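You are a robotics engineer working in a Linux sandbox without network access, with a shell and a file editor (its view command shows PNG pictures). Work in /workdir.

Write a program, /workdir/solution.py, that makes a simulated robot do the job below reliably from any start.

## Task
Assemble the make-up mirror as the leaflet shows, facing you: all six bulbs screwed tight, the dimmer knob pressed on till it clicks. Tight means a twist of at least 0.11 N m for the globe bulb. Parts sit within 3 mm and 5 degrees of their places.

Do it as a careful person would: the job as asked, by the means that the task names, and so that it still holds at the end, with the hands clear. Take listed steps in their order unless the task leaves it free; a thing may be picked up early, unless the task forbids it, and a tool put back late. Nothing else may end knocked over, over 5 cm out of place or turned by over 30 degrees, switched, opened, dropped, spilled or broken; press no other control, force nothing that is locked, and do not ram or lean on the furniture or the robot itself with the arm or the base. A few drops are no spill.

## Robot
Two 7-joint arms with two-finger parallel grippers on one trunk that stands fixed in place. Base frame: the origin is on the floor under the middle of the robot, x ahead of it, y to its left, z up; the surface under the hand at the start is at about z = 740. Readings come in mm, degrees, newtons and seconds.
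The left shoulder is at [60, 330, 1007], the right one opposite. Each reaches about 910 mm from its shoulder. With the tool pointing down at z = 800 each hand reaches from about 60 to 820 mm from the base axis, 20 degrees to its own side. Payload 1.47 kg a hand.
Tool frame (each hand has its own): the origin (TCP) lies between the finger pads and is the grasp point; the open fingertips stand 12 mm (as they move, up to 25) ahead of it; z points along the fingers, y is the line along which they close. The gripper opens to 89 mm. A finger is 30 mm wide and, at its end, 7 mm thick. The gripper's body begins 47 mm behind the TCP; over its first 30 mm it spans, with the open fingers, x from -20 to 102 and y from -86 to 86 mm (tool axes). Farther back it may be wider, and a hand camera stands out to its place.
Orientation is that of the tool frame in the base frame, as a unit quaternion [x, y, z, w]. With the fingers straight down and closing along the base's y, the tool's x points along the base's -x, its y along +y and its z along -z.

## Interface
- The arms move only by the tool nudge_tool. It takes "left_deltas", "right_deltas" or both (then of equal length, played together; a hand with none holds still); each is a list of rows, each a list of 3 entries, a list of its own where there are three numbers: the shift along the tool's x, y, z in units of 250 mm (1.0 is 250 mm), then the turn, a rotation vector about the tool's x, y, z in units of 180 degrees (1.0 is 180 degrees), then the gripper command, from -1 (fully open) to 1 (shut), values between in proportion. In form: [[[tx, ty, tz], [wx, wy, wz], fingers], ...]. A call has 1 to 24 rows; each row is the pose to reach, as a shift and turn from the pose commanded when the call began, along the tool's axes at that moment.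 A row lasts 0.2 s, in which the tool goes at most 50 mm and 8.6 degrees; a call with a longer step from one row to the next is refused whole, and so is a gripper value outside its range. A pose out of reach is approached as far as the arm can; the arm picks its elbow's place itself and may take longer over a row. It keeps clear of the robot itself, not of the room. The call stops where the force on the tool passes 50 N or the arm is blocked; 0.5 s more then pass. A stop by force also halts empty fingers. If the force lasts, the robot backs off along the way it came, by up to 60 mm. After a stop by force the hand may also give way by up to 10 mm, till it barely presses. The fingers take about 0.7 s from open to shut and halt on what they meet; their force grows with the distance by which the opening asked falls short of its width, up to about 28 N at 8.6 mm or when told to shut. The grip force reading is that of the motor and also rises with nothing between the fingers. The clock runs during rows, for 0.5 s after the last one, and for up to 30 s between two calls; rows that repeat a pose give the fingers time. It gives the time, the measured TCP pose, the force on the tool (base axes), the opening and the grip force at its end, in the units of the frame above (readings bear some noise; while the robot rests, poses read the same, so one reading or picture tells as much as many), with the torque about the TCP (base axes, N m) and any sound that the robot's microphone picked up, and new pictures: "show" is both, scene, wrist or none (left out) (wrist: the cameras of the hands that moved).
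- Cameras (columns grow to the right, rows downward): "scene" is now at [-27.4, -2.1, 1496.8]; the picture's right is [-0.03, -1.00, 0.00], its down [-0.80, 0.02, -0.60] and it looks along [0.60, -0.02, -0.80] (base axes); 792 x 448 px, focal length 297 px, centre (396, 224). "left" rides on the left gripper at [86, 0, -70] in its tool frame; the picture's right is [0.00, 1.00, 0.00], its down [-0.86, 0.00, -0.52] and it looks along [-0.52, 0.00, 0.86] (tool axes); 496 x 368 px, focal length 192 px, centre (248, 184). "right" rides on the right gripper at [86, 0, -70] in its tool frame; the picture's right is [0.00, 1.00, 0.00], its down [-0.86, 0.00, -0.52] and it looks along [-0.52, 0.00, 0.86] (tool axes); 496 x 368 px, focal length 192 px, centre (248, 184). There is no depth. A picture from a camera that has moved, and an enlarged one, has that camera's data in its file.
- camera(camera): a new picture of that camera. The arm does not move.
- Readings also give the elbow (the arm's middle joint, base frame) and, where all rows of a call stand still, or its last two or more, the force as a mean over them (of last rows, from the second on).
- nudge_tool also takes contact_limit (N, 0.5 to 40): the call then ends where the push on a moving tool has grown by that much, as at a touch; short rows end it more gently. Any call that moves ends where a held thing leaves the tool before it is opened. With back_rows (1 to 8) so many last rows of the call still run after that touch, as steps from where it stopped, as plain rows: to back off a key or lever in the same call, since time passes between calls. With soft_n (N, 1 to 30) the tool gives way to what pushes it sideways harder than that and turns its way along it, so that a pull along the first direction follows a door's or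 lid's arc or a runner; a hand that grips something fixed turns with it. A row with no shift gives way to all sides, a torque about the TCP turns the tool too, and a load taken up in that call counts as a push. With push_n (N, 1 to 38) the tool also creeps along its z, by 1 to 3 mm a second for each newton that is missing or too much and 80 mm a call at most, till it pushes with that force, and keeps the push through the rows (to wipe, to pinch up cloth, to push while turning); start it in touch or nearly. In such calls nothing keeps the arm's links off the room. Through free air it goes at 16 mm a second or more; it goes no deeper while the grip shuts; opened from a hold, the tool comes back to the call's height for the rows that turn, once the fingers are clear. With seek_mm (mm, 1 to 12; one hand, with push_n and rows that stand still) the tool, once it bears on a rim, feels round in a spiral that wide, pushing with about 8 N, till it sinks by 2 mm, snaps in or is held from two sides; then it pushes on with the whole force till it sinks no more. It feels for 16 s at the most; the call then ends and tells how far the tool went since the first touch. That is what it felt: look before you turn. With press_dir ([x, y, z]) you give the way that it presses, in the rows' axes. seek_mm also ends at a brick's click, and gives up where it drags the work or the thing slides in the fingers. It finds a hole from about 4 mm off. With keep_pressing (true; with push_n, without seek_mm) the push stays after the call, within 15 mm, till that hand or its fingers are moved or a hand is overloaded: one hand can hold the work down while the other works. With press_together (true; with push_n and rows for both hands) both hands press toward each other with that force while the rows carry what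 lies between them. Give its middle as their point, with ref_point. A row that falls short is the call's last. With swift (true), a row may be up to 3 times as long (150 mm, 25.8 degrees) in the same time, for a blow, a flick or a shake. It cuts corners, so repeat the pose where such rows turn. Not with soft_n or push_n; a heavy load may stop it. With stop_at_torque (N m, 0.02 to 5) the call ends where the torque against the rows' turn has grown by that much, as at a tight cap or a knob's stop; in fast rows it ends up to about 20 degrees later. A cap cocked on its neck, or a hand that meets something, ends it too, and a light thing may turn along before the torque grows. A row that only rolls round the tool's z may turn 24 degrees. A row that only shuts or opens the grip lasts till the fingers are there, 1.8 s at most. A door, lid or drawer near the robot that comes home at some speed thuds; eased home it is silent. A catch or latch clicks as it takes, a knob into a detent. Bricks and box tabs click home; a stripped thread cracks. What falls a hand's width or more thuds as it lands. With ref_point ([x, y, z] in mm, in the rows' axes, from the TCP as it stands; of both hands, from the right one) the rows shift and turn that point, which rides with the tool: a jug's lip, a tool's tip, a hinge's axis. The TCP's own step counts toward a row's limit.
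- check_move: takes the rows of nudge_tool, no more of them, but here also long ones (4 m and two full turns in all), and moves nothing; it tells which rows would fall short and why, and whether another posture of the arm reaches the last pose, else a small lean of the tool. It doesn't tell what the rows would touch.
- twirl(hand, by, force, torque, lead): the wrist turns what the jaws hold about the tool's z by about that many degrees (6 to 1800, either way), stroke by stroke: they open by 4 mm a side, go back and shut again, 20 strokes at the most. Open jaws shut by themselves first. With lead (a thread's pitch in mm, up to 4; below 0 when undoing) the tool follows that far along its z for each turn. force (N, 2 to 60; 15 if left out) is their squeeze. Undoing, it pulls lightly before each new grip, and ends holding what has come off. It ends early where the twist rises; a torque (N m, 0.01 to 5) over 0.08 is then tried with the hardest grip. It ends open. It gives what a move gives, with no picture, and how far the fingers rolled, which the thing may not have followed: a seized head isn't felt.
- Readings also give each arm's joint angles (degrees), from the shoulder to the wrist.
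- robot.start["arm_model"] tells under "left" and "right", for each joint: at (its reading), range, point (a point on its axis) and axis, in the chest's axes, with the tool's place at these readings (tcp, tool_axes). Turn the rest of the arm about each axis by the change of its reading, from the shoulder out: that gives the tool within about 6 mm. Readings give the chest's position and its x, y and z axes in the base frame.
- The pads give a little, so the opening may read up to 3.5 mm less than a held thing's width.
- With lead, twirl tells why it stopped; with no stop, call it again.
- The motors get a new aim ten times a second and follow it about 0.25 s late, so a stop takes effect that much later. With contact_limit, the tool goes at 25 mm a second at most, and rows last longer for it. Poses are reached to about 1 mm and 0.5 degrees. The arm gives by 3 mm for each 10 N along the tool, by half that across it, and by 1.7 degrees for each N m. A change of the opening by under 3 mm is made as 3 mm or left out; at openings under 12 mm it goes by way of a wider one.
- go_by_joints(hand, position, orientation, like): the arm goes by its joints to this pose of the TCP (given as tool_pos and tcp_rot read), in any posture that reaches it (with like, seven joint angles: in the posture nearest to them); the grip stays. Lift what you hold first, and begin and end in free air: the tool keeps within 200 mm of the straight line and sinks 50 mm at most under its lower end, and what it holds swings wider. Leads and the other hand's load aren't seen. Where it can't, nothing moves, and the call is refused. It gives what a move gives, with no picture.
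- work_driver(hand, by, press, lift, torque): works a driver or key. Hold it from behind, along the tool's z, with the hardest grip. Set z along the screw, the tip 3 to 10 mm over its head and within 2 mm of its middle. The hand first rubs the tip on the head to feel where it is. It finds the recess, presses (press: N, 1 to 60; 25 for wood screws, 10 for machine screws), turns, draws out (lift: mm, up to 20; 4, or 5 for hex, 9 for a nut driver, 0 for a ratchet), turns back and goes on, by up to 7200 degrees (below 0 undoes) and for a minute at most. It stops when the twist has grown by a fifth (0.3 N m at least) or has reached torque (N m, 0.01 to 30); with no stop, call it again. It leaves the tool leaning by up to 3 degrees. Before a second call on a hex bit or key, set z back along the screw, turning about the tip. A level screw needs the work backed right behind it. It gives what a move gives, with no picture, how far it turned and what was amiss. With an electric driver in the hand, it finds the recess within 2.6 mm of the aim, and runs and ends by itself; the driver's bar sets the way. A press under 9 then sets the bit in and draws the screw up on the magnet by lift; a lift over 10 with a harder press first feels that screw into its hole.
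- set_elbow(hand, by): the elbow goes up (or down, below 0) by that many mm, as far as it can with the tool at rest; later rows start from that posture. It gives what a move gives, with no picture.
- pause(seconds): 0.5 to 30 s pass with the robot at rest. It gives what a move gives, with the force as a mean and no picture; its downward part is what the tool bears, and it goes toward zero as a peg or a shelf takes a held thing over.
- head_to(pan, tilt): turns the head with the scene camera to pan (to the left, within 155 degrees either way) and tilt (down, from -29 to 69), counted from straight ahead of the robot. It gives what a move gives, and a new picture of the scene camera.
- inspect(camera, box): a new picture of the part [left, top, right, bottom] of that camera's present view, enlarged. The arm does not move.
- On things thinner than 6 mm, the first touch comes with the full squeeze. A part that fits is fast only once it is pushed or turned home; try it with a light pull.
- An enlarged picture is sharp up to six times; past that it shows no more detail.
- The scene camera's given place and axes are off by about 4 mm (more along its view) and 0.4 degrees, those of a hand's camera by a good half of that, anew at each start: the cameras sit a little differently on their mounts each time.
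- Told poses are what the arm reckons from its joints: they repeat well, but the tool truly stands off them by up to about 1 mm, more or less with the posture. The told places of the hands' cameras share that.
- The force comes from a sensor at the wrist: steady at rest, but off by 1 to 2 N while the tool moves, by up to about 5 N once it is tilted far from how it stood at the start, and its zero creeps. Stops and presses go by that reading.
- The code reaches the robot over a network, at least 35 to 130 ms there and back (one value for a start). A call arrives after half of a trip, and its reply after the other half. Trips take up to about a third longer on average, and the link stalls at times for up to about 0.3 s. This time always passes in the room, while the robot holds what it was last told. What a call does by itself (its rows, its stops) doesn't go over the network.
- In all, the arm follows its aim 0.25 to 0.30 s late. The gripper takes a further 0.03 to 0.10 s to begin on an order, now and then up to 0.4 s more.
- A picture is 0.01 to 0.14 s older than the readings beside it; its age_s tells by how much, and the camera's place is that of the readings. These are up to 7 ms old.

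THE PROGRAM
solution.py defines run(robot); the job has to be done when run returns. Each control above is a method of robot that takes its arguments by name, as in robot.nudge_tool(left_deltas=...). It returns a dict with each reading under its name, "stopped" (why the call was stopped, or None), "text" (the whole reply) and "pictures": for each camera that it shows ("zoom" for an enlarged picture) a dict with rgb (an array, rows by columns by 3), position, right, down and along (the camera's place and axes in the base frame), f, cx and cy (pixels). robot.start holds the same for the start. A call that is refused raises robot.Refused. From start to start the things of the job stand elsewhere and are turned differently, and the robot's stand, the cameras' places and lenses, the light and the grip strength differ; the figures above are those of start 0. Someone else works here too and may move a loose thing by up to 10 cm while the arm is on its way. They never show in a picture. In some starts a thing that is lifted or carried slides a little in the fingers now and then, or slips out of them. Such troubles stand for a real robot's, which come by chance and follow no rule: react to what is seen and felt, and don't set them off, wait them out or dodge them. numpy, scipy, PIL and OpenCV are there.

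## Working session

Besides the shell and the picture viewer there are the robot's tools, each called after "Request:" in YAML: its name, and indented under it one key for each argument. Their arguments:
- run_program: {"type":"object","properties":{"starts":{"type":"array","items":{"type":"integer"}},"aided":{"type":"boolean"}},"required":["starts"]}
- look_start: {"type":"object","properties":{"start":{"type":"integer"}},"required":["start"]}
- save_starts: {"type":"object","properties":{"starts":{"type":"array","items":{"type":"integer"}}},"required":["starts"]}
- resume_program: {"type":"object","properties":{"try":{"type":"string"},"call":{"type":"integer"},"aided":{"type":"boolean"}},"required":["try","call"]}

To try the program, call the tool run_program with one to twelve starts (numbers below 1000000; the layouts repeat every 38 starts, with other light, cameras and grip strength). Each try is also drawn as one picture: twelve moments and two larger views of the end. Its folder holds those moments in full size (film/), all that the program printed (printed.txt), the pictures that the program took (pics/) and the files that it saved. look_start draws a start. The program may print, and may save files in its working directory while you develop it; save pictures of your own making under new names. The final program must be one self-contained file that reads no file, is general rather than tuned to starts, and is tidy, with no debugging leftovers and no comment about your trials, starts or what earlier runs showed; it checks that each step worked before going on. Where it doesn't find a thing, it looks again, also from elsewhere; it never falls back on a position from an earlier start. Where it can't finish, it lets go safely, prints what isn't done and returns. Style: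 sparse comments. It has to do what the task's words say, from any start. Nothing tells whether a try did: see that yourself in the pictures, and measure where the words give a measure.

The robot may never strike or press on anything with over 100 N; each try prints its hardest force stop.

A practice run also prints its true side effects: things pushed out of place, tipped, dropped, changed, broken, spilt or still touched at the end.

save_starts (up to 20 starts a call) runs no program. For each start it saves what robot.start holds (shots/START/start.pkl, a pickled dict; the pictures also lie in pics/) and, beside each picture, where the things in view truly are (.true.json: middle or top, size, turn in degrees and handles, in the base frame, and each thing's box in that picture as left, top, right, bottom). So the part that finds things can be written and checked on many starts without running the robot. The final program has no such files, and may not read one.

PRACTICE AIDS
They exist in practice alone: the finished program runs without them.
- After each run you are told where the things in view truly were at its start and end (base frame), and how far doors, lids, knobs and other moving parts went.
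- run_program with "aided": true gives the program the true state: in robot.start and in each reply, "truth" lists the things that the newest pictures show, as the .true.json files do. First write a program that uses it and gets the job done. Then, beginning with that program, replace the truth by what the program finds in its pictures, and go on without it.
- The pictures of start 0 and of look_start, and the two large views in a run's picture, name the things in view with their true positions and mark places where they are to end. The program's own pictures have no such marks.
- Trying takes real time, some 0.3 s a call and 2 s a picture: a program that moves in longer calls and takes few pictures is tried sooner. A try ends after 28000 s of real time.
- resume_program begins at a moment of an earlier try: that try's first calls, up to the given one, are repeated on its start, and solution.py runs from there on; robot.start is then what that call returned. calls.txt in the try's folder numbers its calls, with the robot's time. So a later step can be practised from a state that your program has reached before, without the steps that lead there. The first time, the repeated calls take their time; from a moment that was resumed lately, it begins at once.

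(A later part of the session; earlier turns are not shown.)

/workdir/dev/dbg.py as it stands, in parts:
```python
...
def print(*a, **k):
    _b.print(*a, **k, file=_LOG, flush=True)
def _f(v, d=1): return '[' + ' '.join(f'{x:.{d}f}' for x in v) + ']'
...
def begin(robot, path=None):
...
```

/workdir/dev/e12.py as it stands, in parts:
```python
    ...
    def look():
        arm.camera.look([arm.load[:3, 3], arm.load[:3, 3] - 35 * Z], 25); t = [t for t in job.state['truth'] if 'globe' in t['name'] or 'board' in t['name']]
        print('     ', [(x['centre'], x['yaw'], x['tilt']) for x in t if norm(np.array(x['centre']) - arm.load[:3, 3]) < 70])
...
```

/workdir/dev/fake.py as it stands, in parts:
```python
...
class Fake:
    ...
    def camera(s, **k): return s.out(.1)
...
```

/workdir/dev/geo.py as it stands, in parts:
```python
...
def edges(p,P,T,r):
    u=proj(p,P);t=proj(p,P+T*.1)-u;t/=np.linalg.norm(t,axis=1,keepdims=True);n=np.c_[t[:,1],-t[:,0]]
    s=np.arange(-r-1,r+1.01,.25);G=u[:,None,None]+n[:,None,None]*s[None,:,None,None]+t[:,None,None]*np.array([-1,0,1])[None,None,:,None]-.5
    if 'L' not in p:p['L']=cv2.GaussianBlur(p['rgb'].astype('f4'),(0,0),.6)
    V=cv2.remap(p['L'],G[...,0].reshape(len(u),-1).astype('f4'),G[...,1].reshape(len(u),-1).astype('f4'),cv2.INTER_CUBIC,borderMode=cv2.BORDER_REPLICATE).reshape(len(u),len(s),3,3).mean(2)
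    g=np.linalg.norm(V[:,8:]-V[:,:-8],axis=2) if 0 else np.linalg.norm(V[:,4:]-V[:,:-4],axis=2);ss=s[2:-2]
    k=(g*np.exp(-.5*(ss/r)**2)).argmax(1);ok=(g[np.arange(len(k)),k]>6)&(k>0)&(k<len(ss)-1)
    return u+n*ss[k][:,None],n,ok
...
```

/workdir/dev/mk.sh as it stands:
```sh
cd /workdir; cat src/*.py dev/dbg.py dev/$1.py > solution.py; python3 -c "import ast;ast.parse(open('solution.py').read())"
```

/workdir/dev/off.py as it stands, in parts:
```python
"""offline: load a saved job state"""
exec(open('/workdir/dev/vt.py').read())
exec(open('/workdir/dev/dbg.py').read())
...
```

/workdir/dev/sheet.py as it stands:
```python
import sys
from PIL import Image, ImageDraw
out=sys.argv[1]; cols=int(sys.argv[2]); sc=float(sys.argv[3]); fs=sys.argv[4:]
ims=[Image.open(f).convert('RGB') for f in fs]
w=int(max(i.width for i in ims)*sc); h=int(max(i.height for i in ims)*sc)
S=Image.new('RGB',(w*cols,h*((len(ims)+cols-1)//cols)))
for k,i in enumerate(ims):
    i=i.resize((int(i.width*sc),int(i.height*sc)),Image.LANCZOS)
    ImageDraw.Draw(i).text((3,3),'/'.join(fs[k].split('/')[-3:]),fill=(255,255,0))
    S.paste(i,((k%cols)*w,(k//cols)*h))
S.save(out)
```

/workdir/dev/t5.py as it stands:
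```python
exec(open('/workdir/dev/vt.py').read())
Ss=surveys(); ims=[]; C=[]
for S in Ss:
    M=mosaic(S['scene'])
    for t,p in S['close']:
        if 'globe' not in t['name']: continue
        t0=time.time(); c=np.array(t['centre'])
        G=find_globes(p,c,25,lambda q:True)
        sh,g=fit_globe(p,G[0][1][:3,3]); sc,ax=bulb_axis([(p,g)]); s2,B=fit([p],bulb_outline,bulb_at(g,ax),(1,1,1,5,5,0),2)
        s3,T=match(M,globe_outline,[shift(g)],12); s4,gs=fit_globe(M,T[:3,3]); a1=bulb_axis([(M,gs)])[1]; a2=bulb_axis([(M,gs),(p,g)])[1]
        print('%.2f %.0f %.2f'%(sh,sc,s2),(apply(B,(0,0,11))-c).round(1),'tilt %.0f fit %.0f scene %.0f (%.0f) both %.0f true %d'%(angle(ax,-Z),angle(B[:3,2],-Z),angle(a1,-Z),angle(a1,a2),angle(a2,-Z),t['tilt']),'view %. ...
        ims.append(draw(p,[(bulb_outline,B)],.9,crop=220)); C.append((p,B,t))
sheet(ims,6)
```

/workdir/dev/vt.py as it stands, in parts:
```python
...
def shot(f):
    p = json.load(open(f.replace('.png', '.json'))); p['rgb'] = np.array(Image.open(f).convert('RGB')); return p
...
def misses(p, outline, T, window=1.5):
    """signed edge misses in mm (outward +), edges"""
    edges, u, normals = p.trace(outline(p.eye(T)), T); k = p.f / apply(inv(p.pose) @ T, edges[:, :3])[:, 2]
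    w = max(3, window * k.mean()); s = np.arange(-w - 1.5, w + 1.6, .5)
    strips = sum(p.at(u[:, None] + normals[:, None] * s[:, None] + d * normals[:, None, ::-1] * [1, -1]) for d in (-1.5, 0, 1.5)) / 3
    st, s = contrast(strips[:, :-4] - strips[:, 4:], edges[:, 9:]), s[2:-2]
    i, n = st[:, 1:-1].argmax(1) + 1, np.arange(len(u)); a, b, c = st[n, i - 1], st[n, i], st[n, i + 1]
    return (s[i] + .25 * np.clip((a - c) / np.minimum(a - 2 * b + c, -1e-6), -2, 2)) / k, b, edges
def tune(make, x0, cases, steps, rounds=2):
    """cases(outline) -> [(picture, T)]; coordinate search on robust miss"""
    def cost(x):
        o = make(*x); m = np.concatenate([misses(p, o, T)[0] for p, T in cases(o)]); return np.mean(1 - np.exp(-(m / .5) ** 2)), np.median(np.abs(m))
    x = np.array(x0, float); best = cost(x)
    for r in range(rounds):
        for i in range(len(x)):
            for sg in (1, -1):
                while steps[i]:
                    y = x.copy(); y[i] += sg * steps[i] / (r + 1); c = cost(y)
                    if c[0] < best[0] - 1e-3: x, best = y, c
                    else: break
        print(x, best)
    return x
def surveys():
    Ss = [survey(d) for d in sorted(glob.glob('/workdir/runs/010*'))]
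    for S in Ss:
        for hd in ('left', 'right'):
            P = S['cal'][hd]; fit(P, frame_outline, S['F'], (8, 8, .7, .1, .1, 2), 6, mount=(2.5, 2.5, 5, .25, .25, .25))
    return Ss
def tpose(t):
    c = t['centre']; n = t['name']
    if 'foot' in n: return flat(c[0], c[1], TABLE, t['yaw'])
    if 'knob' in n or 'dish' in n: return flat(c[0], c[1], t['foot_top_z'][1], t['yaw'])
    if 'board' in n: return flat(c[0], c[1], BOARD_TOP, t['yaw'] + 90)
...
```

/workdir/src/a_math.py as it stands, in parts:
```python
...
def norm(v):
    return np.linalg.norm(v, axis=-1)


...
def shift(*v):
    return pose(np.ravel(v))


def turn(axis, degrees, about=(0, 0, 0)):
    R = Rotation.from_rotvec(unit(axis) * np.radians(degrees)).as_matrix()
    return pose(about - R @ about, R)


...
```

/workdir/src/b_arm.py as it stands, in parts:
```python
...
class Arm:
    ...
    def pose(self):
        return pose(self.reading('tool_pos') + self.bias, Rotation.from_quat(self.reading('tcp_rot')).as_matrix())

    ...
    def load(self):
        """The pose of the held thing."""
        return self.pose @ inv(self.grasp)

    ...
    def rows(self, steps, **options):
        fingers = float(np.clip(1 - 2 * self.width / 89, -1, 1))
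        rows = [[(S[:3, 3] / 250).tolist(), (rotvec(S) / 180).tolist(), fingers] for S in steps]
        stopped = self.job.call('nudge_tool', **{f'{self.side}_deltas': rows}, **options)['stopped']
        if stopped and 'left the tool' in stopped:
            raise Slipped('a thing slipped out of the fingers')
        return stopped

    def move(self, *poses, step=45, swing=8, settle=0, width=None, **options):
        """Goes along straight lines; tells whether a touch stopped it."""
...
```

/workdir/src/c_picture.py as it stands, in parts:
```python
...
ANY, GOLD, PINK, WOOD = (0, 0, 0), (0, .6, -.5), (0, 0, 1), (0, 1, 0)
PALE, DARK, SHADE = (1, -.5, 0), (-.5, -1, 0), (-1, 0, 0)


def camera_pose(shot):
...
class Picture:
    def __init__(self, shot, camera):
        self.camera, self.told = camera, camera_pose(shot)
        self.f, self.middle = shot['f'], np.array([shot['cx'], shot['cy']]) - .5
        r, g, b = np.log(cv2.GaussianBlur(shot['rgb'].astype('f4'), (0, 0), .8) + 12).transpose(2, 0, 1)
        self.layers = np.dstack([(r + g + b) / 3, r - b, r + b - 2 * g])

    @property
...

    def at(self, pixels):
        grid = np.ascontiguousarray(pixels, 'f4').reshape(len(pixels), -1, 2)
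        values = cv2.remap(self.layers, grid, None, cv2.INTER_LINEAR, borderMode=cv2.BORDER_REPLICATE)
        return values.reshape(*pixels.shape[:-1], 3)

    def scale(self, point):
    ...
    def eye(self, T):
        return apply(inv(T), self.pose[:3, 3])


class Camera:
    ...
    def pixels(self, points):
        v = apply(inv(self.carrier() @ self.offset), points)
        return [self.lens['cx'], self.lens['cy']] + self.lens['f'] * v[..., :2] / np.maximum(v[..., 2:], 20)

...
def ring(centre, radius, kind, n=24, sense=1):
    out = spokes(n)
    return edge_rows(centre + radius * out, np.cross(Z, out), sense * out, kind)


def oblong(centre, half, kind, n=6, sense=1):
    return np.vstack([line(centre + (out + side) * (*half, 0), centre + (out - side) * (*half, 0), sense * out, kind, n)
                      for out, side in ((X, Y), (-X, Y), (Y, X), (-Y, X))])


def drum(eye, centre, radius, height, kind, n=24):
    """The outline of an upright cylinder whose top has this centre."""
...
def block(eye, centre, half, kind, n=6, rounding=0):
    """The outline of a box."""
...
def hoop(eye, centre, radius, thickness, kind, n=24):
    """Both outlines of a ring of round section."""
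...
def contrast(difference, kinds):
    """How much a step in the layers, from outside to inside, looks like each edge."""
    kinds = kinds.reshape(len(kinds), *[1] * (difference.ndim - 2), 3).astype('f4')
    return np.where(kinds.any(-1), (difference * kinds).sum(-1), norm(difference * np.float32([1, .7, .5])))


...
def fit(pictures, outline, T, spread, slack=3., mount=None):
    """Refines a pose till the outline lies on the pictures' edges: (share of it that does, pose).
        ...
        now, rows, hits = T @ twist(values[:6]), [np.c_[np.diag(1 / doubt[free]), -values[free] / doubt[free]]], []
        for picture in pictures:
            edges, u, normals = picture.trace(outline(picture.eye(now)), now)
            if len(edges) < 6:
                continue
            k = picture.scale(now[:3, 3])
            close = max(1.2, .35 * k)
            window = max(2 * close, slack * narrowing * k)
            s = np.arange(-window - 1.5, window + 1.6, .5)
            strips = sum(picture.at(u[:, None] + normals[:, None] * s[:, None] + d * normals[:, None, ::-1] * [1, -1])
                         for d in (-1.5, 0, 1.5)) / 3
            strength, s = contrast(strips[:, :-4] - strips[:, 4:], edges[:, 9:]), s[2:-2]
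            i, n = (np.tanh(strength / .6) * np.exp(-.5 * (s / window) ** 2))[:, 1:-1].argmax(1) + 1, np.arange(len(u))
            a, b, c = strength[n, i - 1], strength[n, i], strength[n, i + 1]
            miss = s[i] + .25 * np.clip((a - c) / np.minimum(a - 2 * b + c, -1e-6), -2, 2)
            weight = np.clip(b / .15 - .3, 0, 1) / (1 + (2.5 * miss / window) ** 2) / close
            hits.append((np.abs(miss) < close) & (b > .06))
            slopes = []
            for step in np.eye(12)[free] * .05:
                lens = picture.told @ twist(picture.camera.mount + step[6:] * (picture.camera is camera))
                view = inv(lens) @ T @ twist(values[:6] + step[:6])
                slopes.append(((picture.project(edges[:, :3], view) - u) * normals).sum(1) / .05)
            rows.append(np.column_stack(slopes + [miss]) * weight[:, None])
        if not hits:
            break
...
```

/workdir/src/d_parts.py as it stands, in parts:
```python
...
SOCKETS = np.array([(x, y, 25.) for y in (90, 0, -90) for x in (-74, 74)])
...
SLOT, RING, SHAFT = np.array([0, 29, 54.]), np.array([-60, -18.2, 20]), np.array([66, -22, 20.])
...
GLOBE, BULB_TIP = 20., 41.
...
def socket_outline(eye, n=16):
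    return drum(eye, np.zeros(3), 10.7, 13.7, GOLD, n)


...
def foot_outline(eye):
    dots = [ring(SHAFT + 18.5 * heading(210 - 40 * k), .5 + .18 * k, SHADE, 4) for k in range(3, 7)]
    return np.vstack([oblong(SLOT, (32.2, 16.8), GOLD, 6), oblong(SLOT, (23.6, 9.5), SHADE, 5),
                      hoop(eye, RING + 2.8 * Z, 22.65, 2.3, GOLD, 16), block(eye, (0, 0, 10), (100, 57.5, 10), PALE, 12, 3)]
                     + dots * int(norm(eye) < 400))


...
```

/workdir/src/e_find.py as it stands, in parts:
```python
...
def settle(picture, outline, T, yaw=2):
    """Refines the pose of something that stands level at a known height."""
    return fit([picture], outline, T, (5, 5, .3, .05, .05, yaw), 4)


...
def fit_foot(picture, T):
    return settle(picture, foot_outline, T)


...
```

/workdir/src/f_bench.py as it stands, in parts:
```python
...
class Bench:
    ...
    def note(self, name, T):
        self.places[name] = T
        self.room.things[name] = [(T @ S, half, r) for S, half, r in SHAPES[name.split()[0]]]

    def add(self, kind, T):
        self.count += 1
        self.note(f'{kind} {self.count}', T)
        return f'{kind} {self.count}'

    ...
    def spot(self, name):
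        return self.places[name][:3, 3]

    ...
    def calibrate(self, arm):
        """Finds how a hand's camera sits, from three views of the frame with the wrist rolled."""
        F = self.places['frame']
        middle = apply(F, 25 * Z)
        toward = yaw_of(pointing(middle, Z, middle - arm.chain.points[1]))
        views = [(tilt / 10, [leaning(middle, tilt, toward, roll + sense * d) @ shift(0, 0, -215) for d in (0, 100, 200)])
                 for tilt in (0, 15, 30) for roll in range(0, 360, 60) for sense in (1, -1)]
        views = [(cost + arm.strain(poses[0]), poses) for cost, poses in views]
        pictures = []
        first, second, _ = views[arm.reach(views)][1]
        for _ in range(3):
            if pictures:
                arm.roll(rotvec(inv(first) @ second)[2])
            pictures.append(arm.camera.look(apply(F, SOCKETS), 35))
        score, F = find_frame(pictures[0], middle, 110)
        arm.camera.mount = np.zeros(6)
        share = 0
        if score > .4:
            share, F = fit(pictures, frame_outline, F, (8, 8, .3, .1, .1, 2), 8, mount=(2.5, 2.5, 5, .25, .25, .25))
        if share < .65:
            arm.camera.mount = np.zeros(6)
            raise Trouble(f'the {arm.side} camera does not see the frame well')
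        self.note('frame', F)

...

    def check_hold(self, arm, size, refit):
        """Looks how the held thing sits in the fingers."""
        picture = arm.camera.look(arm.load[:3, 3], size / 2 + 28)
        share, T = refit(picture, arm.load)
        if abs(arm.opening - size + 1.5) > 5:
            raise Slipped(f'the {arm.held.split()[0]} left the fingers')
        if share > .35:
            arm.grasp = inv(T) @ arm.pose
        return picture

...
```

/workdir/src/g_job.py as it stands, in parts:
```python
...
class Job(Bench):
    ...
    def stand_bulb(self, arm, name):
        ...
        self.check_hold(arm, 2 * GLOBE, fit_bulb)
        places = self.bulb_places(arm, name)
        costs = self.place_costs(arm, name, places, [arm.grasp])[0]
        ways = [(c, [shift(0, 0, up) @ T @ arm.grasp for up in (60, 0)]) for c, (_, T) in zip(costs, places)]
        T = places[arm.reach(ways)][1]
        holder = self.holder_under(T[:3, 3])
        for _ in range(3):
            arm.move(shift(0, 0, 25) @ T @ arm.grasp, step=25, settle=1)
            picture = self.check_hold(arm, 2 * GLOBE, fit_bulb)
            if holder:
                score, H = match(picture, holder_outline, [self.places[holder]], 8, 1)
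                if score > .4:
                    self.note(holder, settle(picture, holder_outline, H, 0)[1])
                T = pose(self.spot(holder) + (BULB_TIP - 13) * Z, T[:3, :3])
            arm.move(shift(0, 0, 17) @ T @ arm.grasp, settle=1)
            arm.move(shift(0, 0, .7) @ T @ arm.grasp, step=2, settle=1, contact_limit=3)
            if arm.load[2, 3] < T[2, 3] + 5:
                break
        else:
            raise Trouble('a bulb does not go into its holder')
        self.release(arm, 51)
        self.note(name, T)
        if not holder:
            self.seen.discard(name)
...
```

```bash
cd /workdir && python3 - <<'EOF'
import re
s = open('src/c_picture.py').read()
s = s.replace('''PALE, DARK, SHADE = (1, -.5, 0), (-.5, -1, 0), (-1, 0, 0)
''', '''PALE, DARK, SHADE = (1, -.5, 0), (-.5, -1, 0), (-1, 0, 0)
LAYERS = np.float32([[1 / 3, 1, 1], [1 / 3, 0, -2], [1 / 3, -1, 1]])
''')
s = s.replace('''        r, g, b = np.log(cv2.GaussianBlur(shot['rgb'].astype('f4'), (0, 0), .8) + 12).transpose(2, 0, 1)
        self.layers = np.dstack([(r + g + b) / 3, r - b, r + b - 2 * g])
''', '''        self.colours = cv2.GaussianBlur(shot['rgb'].astype('f4'), (0, 0), .8) + 12
        self.layers = np.log(self.colours) @ LAYERS
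''')
s = s.replace('''    def at(self, pixels):
        grid = np.ascontiguousarray(pixels, 'f4').reshape(len(pixels), -1, 2)
        values = cv2.remap(self.layers, grid, None, cv2.INTER_LINEAR, borderMode=cv2.BORDER_REPLICATE)
        return values.reshape(*pixels.shape[:-1], 3)
''', '''    def at(self, pixels, plain=False):
        grid = np.ascontiguousarray(pixels, 'f4').reshape(len(pixels), -1, 2)
        values = cv2.remap(self.colours if plain else self.layers, grid, None, cv2.INTER_LINEAR, borderMode=cv2.BORDER_REPLICATE)
        return values.reshape(*pixels.shape[:-1], 3)

    def edges_near(self, pixels, normals, kinds, window):
        """How far along each normal the best edge of its kind lies, and its strength."""
        s = np.arange(-window - 1.5, window + 1.6, .5)
        strips = sum(self.at(pixels[:, None] + normals[:, None] * s[:, None] + d * normals[:, None, ::-1] * [1, -1], True)
                     for d in (-1.5, 0, 1.5))
        strips = strips / strips.mean(1, keepdims=True) @ LAYERS
        strength, s = contrast(strips[:, :-4] - strips[:, 4:], kinds), s[2:-2]
        i = (np.tanh(strength / .6) * np.exp(-.5 * (s / window) ** 2))[:, 1:-1].argmax(1) + 1
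        n = np.arange(len(i))
        for _ in range(2):
            i = np.clip(i + np.sign(strength[n, i + 1] - strength[n, i - 1]).astype(int) *
                        (strength[n, i] < np.maximum(strength[n, i - 1], strength[n, i + 1])), 1, len(s) - 2)
        a, b, c = strength[n, i - 1], strength[n, i], strength[n, i + 1]
        return s[i] + .25 * np.clip((a - c) / np.minimum(a - 2 * b + c, -1e-6), -2, 2), b
''')
a = s.index("            s = np.arange(-window - 1.5, window + 1.6, .5)\n            strips = sum(picture.at")
b = s.index("            weight = np.clip(b / .15")
s = s[:a] + "            miss, strength = picture.edges_near(u, normals, edges[:, 9:], window)\n" + s[b:]
s = s.replace("weight = np.clip(b / .15", "weight = np.clip(strength / .15").replace("& (b > .06))", "& (strength > .06))")
open('src/c_picture.py','w').write(s)
s = open('dev/vt.py').read()
a = s.index("    w = max(3, window * k.mean())"); b = s.index("def tune(")
s = s[:a] + "    m, b = p.edges_near(u, normals, edges[:, 9:], max(3, window * k.mean()))\n    return m / k, b, edges\n" + s[b:]
open('dev/vt.py','w').write(s)
EOF
cat > /tmp/t.py <<'EOF'
exec(open('/workdir/dev/vt.py').read())
Ss = surveys()
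for S in Ss: print(S['cams']['left'].mount, S['cams']['right'].mount)
def mk(r, h, z):
    return lambda eye: np.vstack([drum(eye - s, np.zeros(3) + (z - 25) * Z, r, h, GOLD, 16) + np.r_[s, np.zeros(9)] for s in SOCKETS])
def cases(o):
    out = []
    for S in Ss:
        for hd in ('left', 'right'):
            P = S['cal'][hd]; P[0].camera.mount = np.zeros(6)
            T = fit(P, o, S['F'], (8, 8, .3, .1, .1, 2), 6, mount=(2.5, 2.5, 5, .25, .25, .25))[1]; out += [(p, T) for p in P]
    return out
tune(mk, (10.7, 13.7, 25), cases, (.2, 1, 0))
for S in Ss: print(S['cams']['left'].mount, S['cams']['right'].mount)
EOF
time python3 /tmp/t.py
```

```text
[ 1.32 -2.3   0.42 -0.12  0.08  0.03] [-0.75 -0.61 -0.94 -0.17 -0.17 -0.09]
[-2.32 -1.74  8.6  -0.16 -0.13 -0.03] [ 0.39  1.   -6.5  -0.2   0.06  0.03]
[-0.45 -0.19 -1.45 -0.17  0.07  0.07] [-0.99 -3.43 -0.99 -0.07 -0.1  -0.03]
[-1.21  0.48 -1.58 -0.2  -0.04 -0.01] [ 1.59  0.01 -1.38 -0.21 -0.1  -0.08]
[11.1 13.7 25. ] (np.float64(0.27831582937547417), np.float64(0.20583717782782135))
[11.1 13.7 25. ] (np.float64(0.27831582937547417), np.float64(0.20583717782782135))
[ 1.52 -1.8   0.01 -0.04  0.06  0.01] [-1.07  0.01 -1.35 -0.08 -0.13 -0.08]
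[-2.46 -1.32  8.4  -0.1  -0.12 -0.02] [ 0.55  1.69 -6.97 -0.12  0.04  0.01]
[ 0.03  0.53 -2.13 -0.07  0.01  0.02] [-0.9  -2.83 -1.48  0.02 -0.12 -0.05]
[-1.01  1.67 -2.06 -0.01 -0.06 -0.03] [ 1.18  0.72 -1.95 -0.1  -0.05 -0.03]
real	0m14.835s
user	0m13.497s
sys	0m1.257s
```

```bash
cd /workdir && sed -i 's/drum(eye, np.zeros(3), 10.7, 13.7, GOLD, n)/drum(eye, np.zeros(3), 11.05, 13.7, GOLD, n)/' src/d_parts.py && cat > /tmp/t.py <<'EOF'
exec(open('/workdir/dev/vt.py').read())
Ss = surveys()
C = [(t, p) for S in Ss for t, p in S['close']]
print('foot')
def mk(bx, by, sx, sy, rx, ry, rr, rt, px, py, rd, sl):
    SL = np.array([0, sl, 54.])
    return lambda eye: np.vstack([oblong(SL, (bx, by), GOLD, 6), oblong(SL, (sx, sy), SHADE, 5),
                      hoop(eye, np.array([rx, ry, 22.8]), rr, rt, GOLD, 16), block(eye, (0, 0, 10), (px, py, 10), PALE, 12, rd)])
def cases(o): return [(p, settle(p, o, tpose(t) @ turn(Z, 0))[1]) for t, p in C if 'foot' in t['name']]
print(len(cases(foot_outline)), [fit_foot(p, T)[0] for p, T in cases(foot_outline)])
tune(mk, (32.2, 16.8, 23.6, 9.5, -60, -18.2, 22.65, 2.3, 100, 57.5, 3, 29), cases, (.2,)*10 + (1, .2))
print('knob')
mk = lambda r, z, r2: lambda eye: np.vstack([ring(-z * Z, r, np.add(GOLD, (.6, 0, 0)), 32), ring(np.zeros(3), r2, ANY, 16)])
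def cases(o): return [(p, fit([p], o, tpose(t), (3,3,.3,.3,.3,0))[1]) for t, p in C if 'knob' in t['name']]
tune(mk, (13, 2.2, 11.6), cases, (.1, .4, .1))
print('dish')
mk = lambda r, h, r2: lambda eye: np.vstack([drum(eye, np.zeros(3), r, h, PINK, 32), ring(np.zeros(3), r2, ANY, 16)])
def cases(o): return [(p, fit([p], o, tpose(t), (3,3,.3,3,3,0))[1]) for t, p in C if 'dish' in t['name']]
tune(mk, (28, 16, 24.2), cases, (.2, 2, .2))
EOF
time python3 /tmp/t.py; python3 dev/t5.py
```

```text
foot
4 [np.float64(0.8828125), np.float64(0.8934426229508197), np.float64(0.8790322580645161), np.float64(0.9291338582677166)]
[ 32.8   16.8   23.6    9.7  -60.   -18.2   22.45   2.3   99.8   57.3    3.    29.2 ] (np.float64(0.25786360125352736), np.float64(0.17583662155869248))
[ 32.8   16.9   23.6    9.7  -59.9  -18.1   22.45   2.3   99.7   57.3    3.    29.2 ] (np.float64(0.2505448619954592), np.float64(0.1510403518574322))
knob
[13.   2.2 11.6] (np.float64(0.1116491378052054), np.float64(0.07452917194008689))
[13.   2.2 11.6] (np.float64(0.1116491378052054), np.float64(0.07452917194008689))
dish
[28.  16.  24.2] (np.float64(0.1358818958932506), np.float64(0.10681160052463559))
[27.9 17.  24.3] (np.float64(0.1116961428830077), np.float64(0.10349046868618002))
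0.84 39 0.87 [-0.4 -0.5  0.6] tilt 64 fit 70 scene 72 (1) both 71 true 70 view 107 2.7s
0.81 39 0.79 [ 1.5 -0.8 -1.1] tilt 85 fit 89 scene 97 (3) both 97 true 93 view 88 2.7s
1.00 28 0.96 [-6.1 -5.7 -6.1] tilt 22 fit 23 scene 15 (16) both 10 true 68 view 146 2.6s
0.81 45 0.95 [ 0.  -1.  -0.2] tilt 90 fit 92 scene 100 (11) both 90 true 92 view 83 2.7s
0.78 43 0.92 [ 0.3 -0.8  1.5] tilt 94 fit 89 scene 88 (3) both 88 true 88 view 86 2.6s
0.84 38 0.97 [-0.  -0.8  1.6] tilt 67 fit 71 scene 67 (9) both 70 true 70 view 104 2.6s
0.81 37 0.90 [0.3 1.  0.6] tilt 70 fit 75 scene 77 (0) both 77 true 74 view 104 2.6s
0.81 40 0.92 [0.8 0.5 0.5] tilt 79 fit 84 scene 97 (9) both 88 true 85 view 91 2.6s
0.81 38 0.89 [1.1 0.2 0.3] tilt 64 fit 67 scene 70 (3) both 70 true 69 view 107 2.6s
0.81 38 0.90 [-0.2  0.6  1.1] tilt 66 fit 71 scene 23 (55) both 76 true 71 view 105 2.7s
0.84 42 0.92 [-0.5 -0.   1. ] tilt 64 fit 68 scene 153 (76) both 84 true 69 view 108 2.7s
0.81 39 0.90 [0.2 1.  0.6] tilt 67 fit 69 scene 70 (0) both 70 true 69 view 109 2.7s
0.75 28 0.87 [-0.3 -0.9  0.7] tilt 65 fit 68 scene 71 (0) both 71 true 69 view 109 3.2s
0.81 41 0.97 [ 0.1 -1.4  0.6] tilt 73 fit 71 scene 77 (5) both 73 true 69 view 107 3.2s
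0.84 37 0.92 [0.5 0.4 0.6] tilt 68 fit 72 scene 127 (78) both 74 true 70 view 103 3.0s
0.81 44 0.92 [0.6 0.4 0.7] tilt 88 fit 88 scene 94 (3) both 94 true 87 view 91 2.9s
0.81 36 0.74 [ 1.1 -0.   0.1] tilt 127 fit 127 scene 43 (165) both 121 true 123 view 48 3.0s
0.81 43 0.92 [0.2 0.1 1. ] tilt 94 fit 89 scene 97 (4) both 94 true 88 view 90 3.0s
0.81 43 0.99 [ 0.4 -1.3  0.2] tilt 86 fit 91 scene 93 (4) both 90 true 90 view 87 3.1s
0.84 41 0.94 [-0.1 -1.9  0.3] tilt 73 fit 71 scene 74 (4) both 70 true 69 view 106 3.1s
0.81 40 0.97 [-0.4 -0.2  0.6] tilt 67 fit 70 scene 74 (13) both 64 true 69 view 106 3.0s
0.81 39 0.89 [-0.9 -0.   0.7] tilt 64 fit 67 scene 69 (47) both 67 true 69 view 109 2.9s
0.81 41 0.93 [-0.8 -0.1  1.1] tilt 70 fit 69 scene 53 (51) both 70 true 69 view 107 3.0s
0.81 42 0.92 [-0.6 -1.7  0.9] tilt 73 fit 70 scene 70 (4) both 73 true 69 view 108 3.1s
real	0m12.568s
user	0m11.822s
sys	0m0.720s
```

```bash
cd /workdir && python3 - <<'EOF'
s = open('src/d_parts.py').read()
s = s.replace("oblong(SLOT, (32.2, 16.8), GOLD, 6), oblong(SLOT, (23.6, 9.5), SHADE, 5)", "oblong(SLOT, (32.8, 16.9), GOLD, 6), oblong(SLOT, (23.6, 9.7), SHADE, 5)").replace("22.65, 2.3", "22.5, 2.3")
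open('src/d_parts.py','w').write(s)
s = open('src/f_bench.py').read()
s = s.replace('''    def check_hold(self, arm, size, refit):
        """Looks how the held thing sits in the fingers."""
        picture = arm.camera.look(arm.load[:3, 3], size / 2 + 28)''', '''    def check_hold(self, arm, size, refit, *also):
        """Looks how the held thing sits in the fingers."""
        picture = arm.camera.look([arm.load[:3, 3], *also], size / 2 + (12 if also else 28))''')
open('src/f_bench.py','w').write(s)
s = open('src/g_job.py').read()
s = s.replace("picture = self.check_hold(arm, 2 * GLOBE, fit_bulb)\n            if holder:", "picture = self.check_hold(arm, 2 * GLOBE, fit_bulb, T[:3, 3] - 20 * Z)\n            if holder:")
s = s.replace("                if score > .4:\n                    self.note(holder", "                print('holder', score, self.spot(holder), H[:3, 3], settle(picture, holder_outline, H, 0)[1][:3, 3])\n                if score > .4:\n                    self.note(holder")
s = s.replace("step=2, settle=1, contact_limit=3)", "step=2, settle=1, contact_limit=8)")
open('src/g_job.py','w').write(s)
EOF
sh dev/mk.sh e10
```

```text
(no output)
```

Request:
run_program:
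  starts: [1,0]
  aided: true

```text
start 1: the program ran to its end; ended at 170 s after 131 calls; force stops 0; side effects: bm bulb1 is still touched; picture: runs/016_start1/film.png
truly, at the start (base frame, mm): mirror foot middle [663.0, -140.0, 767.0], turned -100.0 degrees; mirror frame middle [418.0, -119.0, 789.0], turned 6.0 degrees; ring dish middle [587.0, 183.0, 761.0], turned -92.0 degrees; dimmer knob middle [463.0, -446.0, 757.0], turned -100.0 degrees; globe bulb middle [481.0, 162.0, 764.0], turned 23.0 degrees; globe bulb middle [596.0, 86.0, 769.0], turned 93.0 degrees; globe bulb middle [665.0, 191.0, 764.0], turned -71.0 degrees; globe bulb middle [413.0, -366.0, 761.0], turned 119.0 degrees; globe bulb middle [492.0, -366.0, 767.0], turned 146.0 degrees; globe bulb middle [622.0, -347.0, 764.0], turned 70.0 degrees; grey bulb board middle [556.0, 155.0, 750.0], turned -92.0 degrees; frame rest middle [418.0, -123.0, 756.0], turned -84.0 degrees; black bulb board middle [531.0, -401.0, 750.0], turned -95.0 degrees
truly, at the end (base frame, mm): mirror foot middle [663.0, -140.0, 767.0], turned -100.0 degrees; mirror frame middle [418.0, -119.0, 789.0], turned 6.0 degrees; ring dish middle [587.0, 183.0, 761.0], turned -92.0 degrees; dimmer knob middle [462.0, -444.0, 757.0], turned -100.0 degrees; globe bulb middle [542.0, 125.0, 790.0], turned -126.0 degrees; globe bulb middle [596.0, 86.0, 769.0], turned 90.0 degrees; globe bulb middle [665.0, 191.0, 764.0], turned -71.0 degrees; globe bulb middle [578.0, -373.0, 778.0], turned -108.0 degrees; globe bulb middle [458.0, -363.0, 778.0], turned 41.0 degrees; globe bulb middle [518.0, -369.0, 778.0], turned 24.0 degrees; grey bulb board middle [556.0, 155.0, 750.0], turned -92.0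 degrees; frame rest middle [418.0, -123.0, 756.0], turned -84.0 degrees; bulb mirror leaflet middle [876.0, 172.0, 873.0], turned -97.0 degrees; black bulb board middle [530.0, -399.0, 750.0], turned -95.0 degrees
FAILED rouble('a bulb does not go into its holder')
<run_path>.Trouble: a bulb does not go into its holder

start 0: the program ran to its end; ended at 243 s after 174 calls; force stops 0; side effects: none; picture: runs/016_start0/film.png
truly, at the start (base frame, mm): mirror foot middle [672.0, 16.0, 767.0], turned -113.0 degrees; mirror frame middle [435.0, 36.0, 789.0], turned -2.0 degrees; ring dish middle [582.0, 330.0, 761.0], turned -88.0 degrees; dimmer knob middle [565.0, -215.0, 757.0], turned -179.0 degrees; globe bulb middle [352.0, 247.0, 756.0], turned 23.0 degrees; globe bulb middle [514.0, 334.0, 764.0], turned -65.0 degrees; globe bulb middle [576.0, 245.0, 766.0], turned 118.0 degrees; globe bulb middle [625.0, -181.0, 764.0], turned 157.0 degrees; globe bulb middle [554.0, -101.0, 756.0], turned 68.0 degrees; globe bulb middle [386.0, -377.0, 756.0], turned 124.0 degrees; grey bulb board middle [554.0, 299.0, 750.0], turned -88.0 degrees; black bulb board middle [555.0, -235.0, 750.0], turned -90.0 degrees; frame rest middle [434.0, 32.0, 756.0], turned -92.0 degrees; bulb mirror leaflet middle [815.0, 420.0, 873.0], turned -92.0 degrees
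truly, at the end (base frame, mm): mirror foot middle [606.0, 21.0, 767.0], turned -90.0 degrees; mirror frame middle [435.0, 36.0, 789.0], turned -2.0 degrees; ring dish middle [583.0, 331.0, 761.0], turned -88.0 degrees; dimmer knob middle [565.0, -215.0, 757.0], turned -179.0 degrees; globe bulb middle [538.0, 272.0, 778.0], turned 124.0 degrees; globe bulb middle [482.0, 267.0, 778.0], turned 9.0 degrees; globe bulb middle [602.0, 271.0, 778.0], turned 66.0 degrees; globe bulb middle [480.0, -205.0, 778.0], turned -116.0 degrees; globe bulb middle [598.0, -209.0, 778.0], turned 88.0 degrees; globe bulb middle [541.0, -205.0, 778.0], turned -149.0 degrees; black bulb board middle [555.0, -235.0, 750.0], turned -90.0 degrees; pyjama shorts middle [706.0, -467.0, 774.0], its own corners (two of the hem, then the upper outer ends) [[716.0, -421.0, 741.0], [587.0, -430.0, 741.0], [588.0, -534.0, 745.0], [736.0, -560.0, 742.0]], the middle of its top edge [630.0, -487.0, 741.0], 18% lying open; frame rest middle [434.0, 32.0, 756.0], turned -92.0 degrees; grey bulb board middle [555.0, 299.0, 750.0], turned -88.0 degrees
FAILED ble(f'the {self.side} arm finds no way there')
<run_path>.Trouble: the right arm finds no way there
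```

```bash
cd /workdir && cat > dev/lg.sh <<'EOF'
# usage: lg.sh run from to [width]
sed -n "${2:-1},${3:-\$}p" /workdir/runs/$1/log.txt | sed 's/ q=\[[^]]*\]//; s/the force on the tool changed by as much as was asked.*/TOUCH/; s/ (left hand)//; s/ (right hand)//' | cut -c1-${4:-170}
EOF
grep -n "^holder\|!!\|stand_bulb" runs/016_start*/log.txt | cut -c1-170; sh dev/lg.sh 016_start1 | tail -42
```

```text
runs/016_start0/log.txt:44:>> stand_bulb left bulb 25
runs/016_start0/log.txt:62:holder 0.24949971 [538.85 268.83 760.85] [541.43 267.73 760.85] [539.29 267.4  760.85]
runs/016_start0/log.txt:73:>> stand_bulb left bulb 26
runs/016_start0/log.txt:90:holder 0.05686428 [479.74 265.98 760.7 ] [465.77 266.25 760.7 ] [465.77 266.25 760.7 ]
runs/016_start0/log.txt:102:>> stand_bulb left bulb 24
runs/016_start0/log.txt:119:holder 0.4848938 [599.93 271.63 760.5 ] [598.17 270.07 760.5 ] [599.06 270.32 760.5 ]
runs/016_start0/log.txt:135:>> stand_bulb right bulb 27
runs/016_start0/log.txt:152:holder 0.29499504 [ 539.76 -205.38  760.92] [ 538.8  -205.24  760.92] [ 539.54 -204.99  760.93]
runs/016_start0/log.txt:163:>> stand_bulb right bulb 28
runs/016_start0/log.txt:180:holder 0.21509595 [ 599.62 -204.78  760.77] [ 612.25 -198.74  760.77] [ 612.07 -198.65  760.77]
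runs/016_start0/log.txt:185:>> stand_bulb right bulb 23
runs/016_start0/log.txt:202:holder 0.8575627 [ 479.62 -204.65  760.78] [ 477.86 -207.41  760.78] [ 478.9  -205.94  760.69]
runs/016_start0/log.txt:207:== saved stand_bulbs at call 151
runs/016_start0/log.txt:236:!! take: the right arm finds no way there
runs/016_start0/log.txt:237:!! fit_knob: the right arm finds no way there
runs/016_start1/log.txt:46:>> stand_bulb right bulb 25
runs/016_start1/log.txt:64:holder 0.8817689 [ 579.2  -374.96  760.97] [ 577.48 -377.44  760.97] [ 578.43 -376.    760.98]
runs/016_start1/log.txt:69:>> stand_bulb right bulb 26
runs/016_start1/log.txt:93:>> stand_bulb right bulb 26
runs/016_start1/log.txt:110:holder 0.96571505 [ 459.63 -364.83  760.97] [ 459.14 -363.95  760.97] [ 459.59 -363.68  760.85]
runs/016_start1/log.txt:119:>> stand_bulb right bulb 28
runs/016_start1/log.txt:136:holder 0.66789836 [ 519.42 -369.89  760.97] [ 520.44 -368.71  760.97] [ 519.36 -369.9   760.98]
runs/016_start1/log.txt:147:>> stand_bulb left bulb 27
runs/016_start1/log.txt:165:holder 0.86248034 [539.89 125.35 760.71] [540.22 124.41 760.71] [541.82 125.18 760.75]
runs/016_start1/log.txt:172:holder 0.79488295 [541.82 125.18 760.75] [541.82 125.18 760.75] [541.72 124.99 760.76]
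runs/016_start1/log.txt:179:holder 0.83539 [541.72 124.99 760.76] [541.72 124.99 760.76] [541.81 125.07 760.77]
runs/016_start1/log.txt:182:!! stand_bulb: a bulb does not go into its holder
runs/016_start1/log.txt:187:  File "solution.py", line 1299, in stand_bulbs
runs/016_start1/log.txt:188:    waiting = set() if self.stand_bulb(arm, name) else waiting | {name}
runs/016_start1/log.txt:193:  File "solution.py", line 1361, in stand_bulb
>> check_hold left
   grasp [0.3 0.1 13.6] axis [0.81 -0.00 0.59]
    bulb 27 at [481.6 161.4 819.7] err [0.6 -0.6 0.7] yaw -123.7/24.0 tilt 68.7/69 (#115)
#116 t=156.6 go_b L  p=[533.7 174.7 937.6] F=[0.5 0.4 -0.3] T=[-0.03 0.03 -0.02] op=38.9 
#117 t=158.6 go_b L  p=[529.6 121.7 856.5] F=[0.9 0.5 -0.1] T=[-0.03 0.07 -0.02] op=38.9 
#118 t=159.8 nudg3 L  p=[528.9 122.3 821.0] F=[0.7 0.0 0.2] T=[-0.01 0.09 0.03] op=38.9 
>> check_hold left
   grasp [1.7 -0.0 12.4] axis [0.81 0.00 0.58]
    bulb 27 at [538.5 124.6 802.8] err [-0.5 -1.4 0.8] yaw 123.2/-127.0 tilt 0.7/1 (#119)
holder 0.86248034 [539.89 125.35 760.71] [540.22 124.41 760.71] [541.82 125.18 760.75]
#120 t=160.9 nudg2 L  p=[531.1 123.1 812.9] F=[0.7 0.1 -0.1] T=[-0.01 0.06 0.02] op=38.9 
#121 t=162.6 nudg10 L contact_limit=8 p=[531.4 121.8 808.2] F=[0.4 0.1 0.2] T=[-0.02 0.08 0.00] op=38.9 stopped in row 6: TOUCH
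#122 t=163.6 nudg2 L  p=[532.6 123.8 821.2] F=[0.8 0.1 -0.3] T=[0.00 0.05 0.03] op=38.9 
>> check_hold left
   grasp [2.4 -0.1 12.1] axis [0.82 0.00 0.57]
    bulb 27 at [541.6 125.9 802.8] err [-0.4 -1.1 0.8] yaw 123.4/-127.0 tilt 1.2/1 (#123)
holder 0.79488295 [541.82 125.18 760.75] [541.82 125.18 760.75] [541.72 124.99 760.76]
#124 t=164.8 nudg2 L  p=[532.9 123.1 813.5] F=[0.7 0.1 -0.1] T=[0.00 0.05 0.01] op=38.9 
#125 t=166.5 nudg10 L contact_limit=8 p=[532.6 122.9 810.2] F=[0.6 0.3 0.8] T=[-0.04 0.09 -0.01] op=38.9 stopped in row 6: TOUCH
#126 t=167.4 nudg2 L  p=[532.3 122.8 820.8] F=[0.8 0.2 -0.2] T=[-0.01 0.06 0.01] op=38.9 
>> check_hold left
   grasp [2.2 0.1 12.6] axis [0.83 0.00 0.55]
    bulb 27 at [541.8 125.1 802.4] err [-0.2 -0.9 0.4] yaw 123.4/-126.0 tilt 1.4/0 (#127)
holder 0.83539 [541.72 124.99 760.76] [541.72 124.99 760.76] [541.81 125.07 760.77]
#128 t=168.6 nudg2 L  p=[531.9 121.9 813.3] F=[0.6 0.1 0.1] T=[-0.02 0.07 0.01] op=38.9 
#129 t=170.3 nudg10 L contact_limit=8 p=[531.8 121.6 808.9] F=[-0.5 -0.1 0.9] T=[-0.01 0.15 0.04] op=38.9 stopped in row 6: TOUCH
!! stand_bulb: a bulb does not go into its holder
Traceback (most recent call last):
  File "solution.py", line 1676, in steps
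    for n in names: getattr(job, n)(); save(job, n)
                    ~~~~~~~~~~~~~~~^^
  File "solution.py", line 1299, in stand_bulbs
    waiting = set() if self.stand_bulb(arm, name) else waiting | {name}
                       ~~~~~~~~~~~~~~~^^^^^^^^^^^
  File "solution.py", line 1631, in g
    try: r = f(self, *a, **k)
             ~^^^^^^^^^^^^^^^
  File "solution.py", line 1361, in stand_bulb
    raise Trouble('a bulb does not go into its holder')
<run_path>.Trouble: a bulb does not go into its holder

== saved failed at call 129
```

```bash
cd /workdir && sh dev/lg.sh 016_start0 | tail -48
```

```text
#150 t=211.7 nudg1 R  p=[477.1 -217.0 798.8] F=[-0.1 -0.1 -0.2] T=[0.02 -0.02 0.00] op=50.4 
#151 t=213.0 nudg3 R  p=[463.3 -269.0 836.1] F=[0.2 0.1 -0.2] T=[0.00 0.02 0.03] op=50.4 
== saved stand_bulbs at call 151
>> turn_foot
>> take right foot
#152 t=216.2 go_b R  p=[641.4 -226.9 955.8] F=[0.3 -0.3 0.0] T=[0.02 0.04 0.03] op=50.4 
#153 t=217.5 go_b R  p=[680.1 -41.2 849.3] F=[0.1 -0.1 -0.4] T=[0.03 -0.01 0.02] op=50.4 
#154 t=219.3 nudg2 R  p=[679.9 -40.1 848.7] F=[0.0 0.1 -0.1] T=[-0.03 0.00 0.01] op=44.5 
#156 t=221.1 nudg1 R  p=[690.0 -19.5 819.4] F=[0.6 -0.1 0.2] T=[0.00 0.05 0.05] op=44.5 
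#157 t=224.1 nudg8 R contact_limit=5 p=[695.4 -3.0 791.4] F=[-0.3 -0.1 0.1] T=[-0.02 -0.03 -0.02] op=44.5 
#158 t=225.9 nudg1 R  p=[695.5 -3.0 790.5] F=[4.5 0.9 -0.1] T=[-0.30 -0.33 -0.07] op=33.9 
   grasp [23.6 28.9 46.2] axis [-0.59 -0.00 -0.81] tool [0.23 0.54 -0.81]
#159 t=227.3 nudg3 R  p=[695.1 -1.9 796.3] F=[0.3 -0.5 -10.8] T=[-0.14 -0.20 0.04] op=33.9 
#160 t=229.1 nudg6 R  p=[635.7 12.8 803.9] F=[0.5 0.1 -10.5] T=[-0.11 -0.23 0.06] op=33.9 
#161 t=230.0 nudg1 R  p=[635.3 14.9 799.0] F=[-0.2 -0.1 -11.0] T=[-0.05 -0.30 0.01] op=33.9 
#162 t=231.8 nudg5 R  p=[634.7 13.4 791.2] F=[0.4 0.1 -10.7] T=[-0.09 -0.23 0.05] op=33.9 
#163 t=233.0 nudg1 R  p=[635.1 13.8 791.6] F=[0.4 0.2 0.0] T=[-0.03 0.06 0.06] op=47.6 
#164 t=234.2 nudg3 R  p=[634.6 -24.4 843.3] F=[-0.2 0.0 -0.2] T=[0.02 -0.01 0.00] op=47.6 
>> look_at_foot right
#165 t=237.0 go_b R  p=[576.7 -141.0 990.0] F=[0.1 -0.1 0.2] T=[-0.02 0.03 0.01] op=47.6 
#166 t=239.2 go_b R  p=[588.4 -10.7 885.2] F=[-0.1 -0.2 0.0] T=[0.01 -0.01 0.01] op=47.6 
    foot at [605.8 21.7 767.0] err [-0.2 0.7 -0.0] yaw -90.0/-90.0 tilt 0.0/0 (#167)
== saved turn_foot at call 167
>> fit_knob
>> look_round right
#168 t=241.8 go_b R  p=[552.7 -250.5 911.6] F=[0.4 0.3 0.0] T=[-0.04 0.05 0.03] op=47.6 
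    knob at [564.5 -214.4 757.0] err [-0.5 0.6 -0.0] yaw 0.0/-179.0 tilt 0.0/0 (#172)
    bulb 28 at [596.7 -210.9 778.8] err [-1.3 -1.9 0.8] yaw -26.6/88.0 tilt 0.0/13 (#172)
    bulb 27 at [540.4 -204.3 779.3] err [-0.6 0.7 1.3] yaw -26.6/-149.0 tilt 0.0/0 (#172)
    bulb 23 at [479.5 -204.0 779.5] err [-0.5 1.0 1.5] yaw -26.6/-116.0 tilt 0.0/0 (#172)
>> take right knob
!! take: the right arm finds no way there
!! fit_knob: the right arm finds no way there
^^^^^^^^^^^^^^^^^^^^^^^^^^^^^^^^^^^^^^^^^^
  File "solution.py", line 1631, in g
    try: r = f(self, *a, **k)
             ~^^^^^^^^^^^^^^^
  File "solution.py", line 1220, in take
    index = arm.reach([(c + cost, [P @ shift(0, 0, -70), P] + [S @ G for S in then or [shift(0, 0, 55) @ T]])
                       for c, P, (cost, G, then) in zip(costs, poses, grasps)], width=width)
  File "solution.py", line 428, in reach
    _, index, way = plan or self.plan(options, skip, width)
                            ~~~~~~~~~^^^^^^^^^^^^^^^^^^^^^^
  File "solution.py", line 424, in plan
    raise Trouble(f'the {self.side} arm finds no way there')
<run_path>.Trouble: the right arm finds no way there

== saved failed at call 173
```

```bash
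cd /workdir && cat > dev/e12.py <<'EOF'
def run(robot):
    job = begin(robot, '/workdir/runs/016_start1/state_failed.pkl'); arm = job.left
    P = arm.pose
    def look():
        arm.camera.look([arm.load[:3, 3] - 38 * Z], 22); t = [t for t in job.state['truth'] if 'globe' in t['name'] or 'board' in t['name']]
        print('     ', [(x['centre'], x['yaw'], x['tilt']) for x in t if norm(np.array(x['centre']) - arm.load[:3, 3]) < 70], _f(arm.load[:3, 3]))
    look()
    for d in ((0, 0), (0.5, 2), (-4, 0)):
        arm.move(shift(0, 0, 4) @ P + 0, shift(*d, 4) @ P, shift(*d, 2) @ P, settle=1); look()
        arm.rows([np.eye(4)] * 2, push_n=5, seek_mm=4, press_dir=(-arm.pose[2, :3]).tolist()); look()
        arm.move(shift(0, 0, P[2, 3] + 4 - arm.pose[2, 3]) @ arm.pose)
EOF
sh dev/mk.sh e12
```

```text
(no output)
```

Request:
resume_program:
  try: "016_start1"
  call: 129
  aided: true

```text
start 1: the program ran to its end; ended at 206 s after 16 calls; force stops 0; side effects: bm bulb1 is still touched; picture: runs/017_start1/film.png
truly, at the start (base frame, mm): mirror foot middle [663.0, -140.0, 767.0], turned -100.0 degrees; mirror frame middle [418.0, -119.0, 789.0], turned 6.0 degrees; ring dish middle [587.0, 183.0, 761.0], turned -92.0 degrees; dimmer knob middle [463.0, -446.0, 757.0], turned -100.0 degrees; globe bulb middle [481.0, 162.0, 764.0], turned 23.0 degrees; globe bulb middle [596.0, 86.0, 769.0], turned 93.0 degrees; globe bulb middle [665.0, 191.0, 764.0], turned -71.0 degrees; globe bulb middle [413.0, -366.0, 761.0], turned 119.0 degrees; globe bulb middle [492.0, -366.0, 767.0], turned 146.0 degrees; globe bulb middle [622.0, -347.0, 764.0], turned 70.0 degrees; grey bulb board middle [556.0, 155.0, 750.0], turned -92.0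 degrees; frame rest middle [418.0, -123.0, 756.0], turned -84.0 degrees; black bulb board middle [531.0, -401.0, 750.0], turned -95.0 degrees
truly, at the end (base frame, mm): mirror foot middle [663.0, -140.0, 767.0], turned -100.0 degrees; mirror frame middle [418.0, -119.0, 789.0], turned 6.0 degrees; ring dish middle [581.0, 182.0, 761.0], turned -93.0 degrees; dimmer knob middle [462.0, -444.0, 757.0], turned -100.0 degrees; globe bulb middle [535.0, 124.0, 794.0], turned -127.0 degrees; globe bulb middle [588.0, 85.0, 768.0], turned 112.0 degrees; globe bulb middle [659.0, 200.0, 764.0], turned -71.0 degrees; globe bulb middle [578.0, -373.0, 778.0], turned -108.0 degrees; globe bulb middle [458.0, -363.0, 778.0], turned 41.0 degrees; globe bulb middle [518.0, -369.0, 778.0], turned 24.0 degrees; grey bulb board middle [549.0, 153.0, 750.0], turned -92.0 degrees; frame rest middle [418.0, -123.0, 756.0], turned -84.0 degrees; bulb mirror leaflet middle [876.0, 172.0, 873.0], turned -97.0 degrees; black bulb board middle [530.0, -399.0, 750.0], turned -95.0 degrees
```

```bash
cd /workdir && sh dev/lg.sh 017_start1 1 '$' 300; python3 dev/sheet.py /tmp/a.png 4 .7 runs/017_start1/pics/*zoom.png
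```

```text
      [([543.0, 126.0, 791.0], -126.0, 2), ([556.0, 155.0, 750.0], -92.0, 0)] [542.1 124.8 802.5]
#131 t=171.1 nudg4 L  p=[532.2 122.7 812.1] F=[0.7 0.3 0.0] T=[-0.02 0.06 0.00] op=38.9 
      [([543.0, 126.0, 793.0], -126.0, 2), ([556.0, 155.0, 750.0], -92.0, 0)] [542.1 125.2 804.6]
#133 t=176.4 nudg2 L push_n=5 seek_mm=4 p=[529.0 122.4 797.4] F=[0.7 0.2 0.6] T=[-0.03 0.07 0.00] op=38.9 the left tool went since the first touch: [-3.2, -0.4, -12.8] | stopped in row 2: it sank and bears again, or is held from two sides; the commanded pose is now the measured one
      [([540.0, 126.0, 778.0], -126.0, 1), ([556.0, 155.0, 750.0], -92.0, 0)] [538.9 124.9 789.9]
#135 t=177.2 nudg1 L  p=[528.9 122.1 813.1] F=[0.6 0.0 0.1] T=[-0.01 0.08 0.01] op=38.9 
#136 t=178.6 nudg4 L  p=[533.2 124.4 812.9] F=[0.8 0.2 0.0] T=[-0.03 0.08 0.00] op=38.9 
      [([543.0, 128.0, 794.0], -126.0, 1), ([556.0, 155.0, 750.0], -92.0, 0)] [543.1 126.9 805.4]
#138 t=184.4 nudg2 L push_n=5 seek_mm=4 p=[529.1 123.3 797.3] F=[0.2 -0.4 0.8] T=[0.00 0.07 0.04] op=38.9 the left tool went since the first touch: [-4.0, -1.0, -12.8] | stopped in row 2: it sank and bears again, or is held from two sides; the commanded pose is now the measured one
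      [([539.0, 127.0, 778.0], -126.0, 1), ([556.0, 155.0, 750.0], -92.0, 0)] [539.0 125.8 789.7]
#140 t=185.2 nudg1 L  p=[528.8 123.8 813.3] F=[0.7 0.3 -0.1] T=[-0.02 0.06 0.00] op=38.9 
#141 t=186.5 nudg4 L  p=[528.5 121.6 812.5] F=[0.8 0.1 0.0] T=[-0.01 0.07 0.02] op=38.9 
      [([539.0, 125.0, 794.0], -126.0, 1), ([556.0, 155.0, 750.0], -93.0, 0)] [538.4 124.2 805.0]
#143 t=205.2 nudg2 L push_n=5 seek_mm=4 p=[528.8 121.8 796.1] F=[3.1 2.3 2.3] T=[0.08 -0.06 0.02] op=38.9 the left tool went since the first touch: [0.0, 0.3, -1.1]
      [([537.0, 125.0, 778.0], -127.0, 6), ([592.0, 87.0, 768.0], 102.0, 93), ([551.0, 155.0, 750.0], -92.0, 0)] [538.8 124.3 788.7]
#145 t=206.1 nudg1 L  p=[526.8 121.2 812.1] F=[0.8 0.7 -0.4] T=[-0.04 0.04 -0.04] op=38.9 
```

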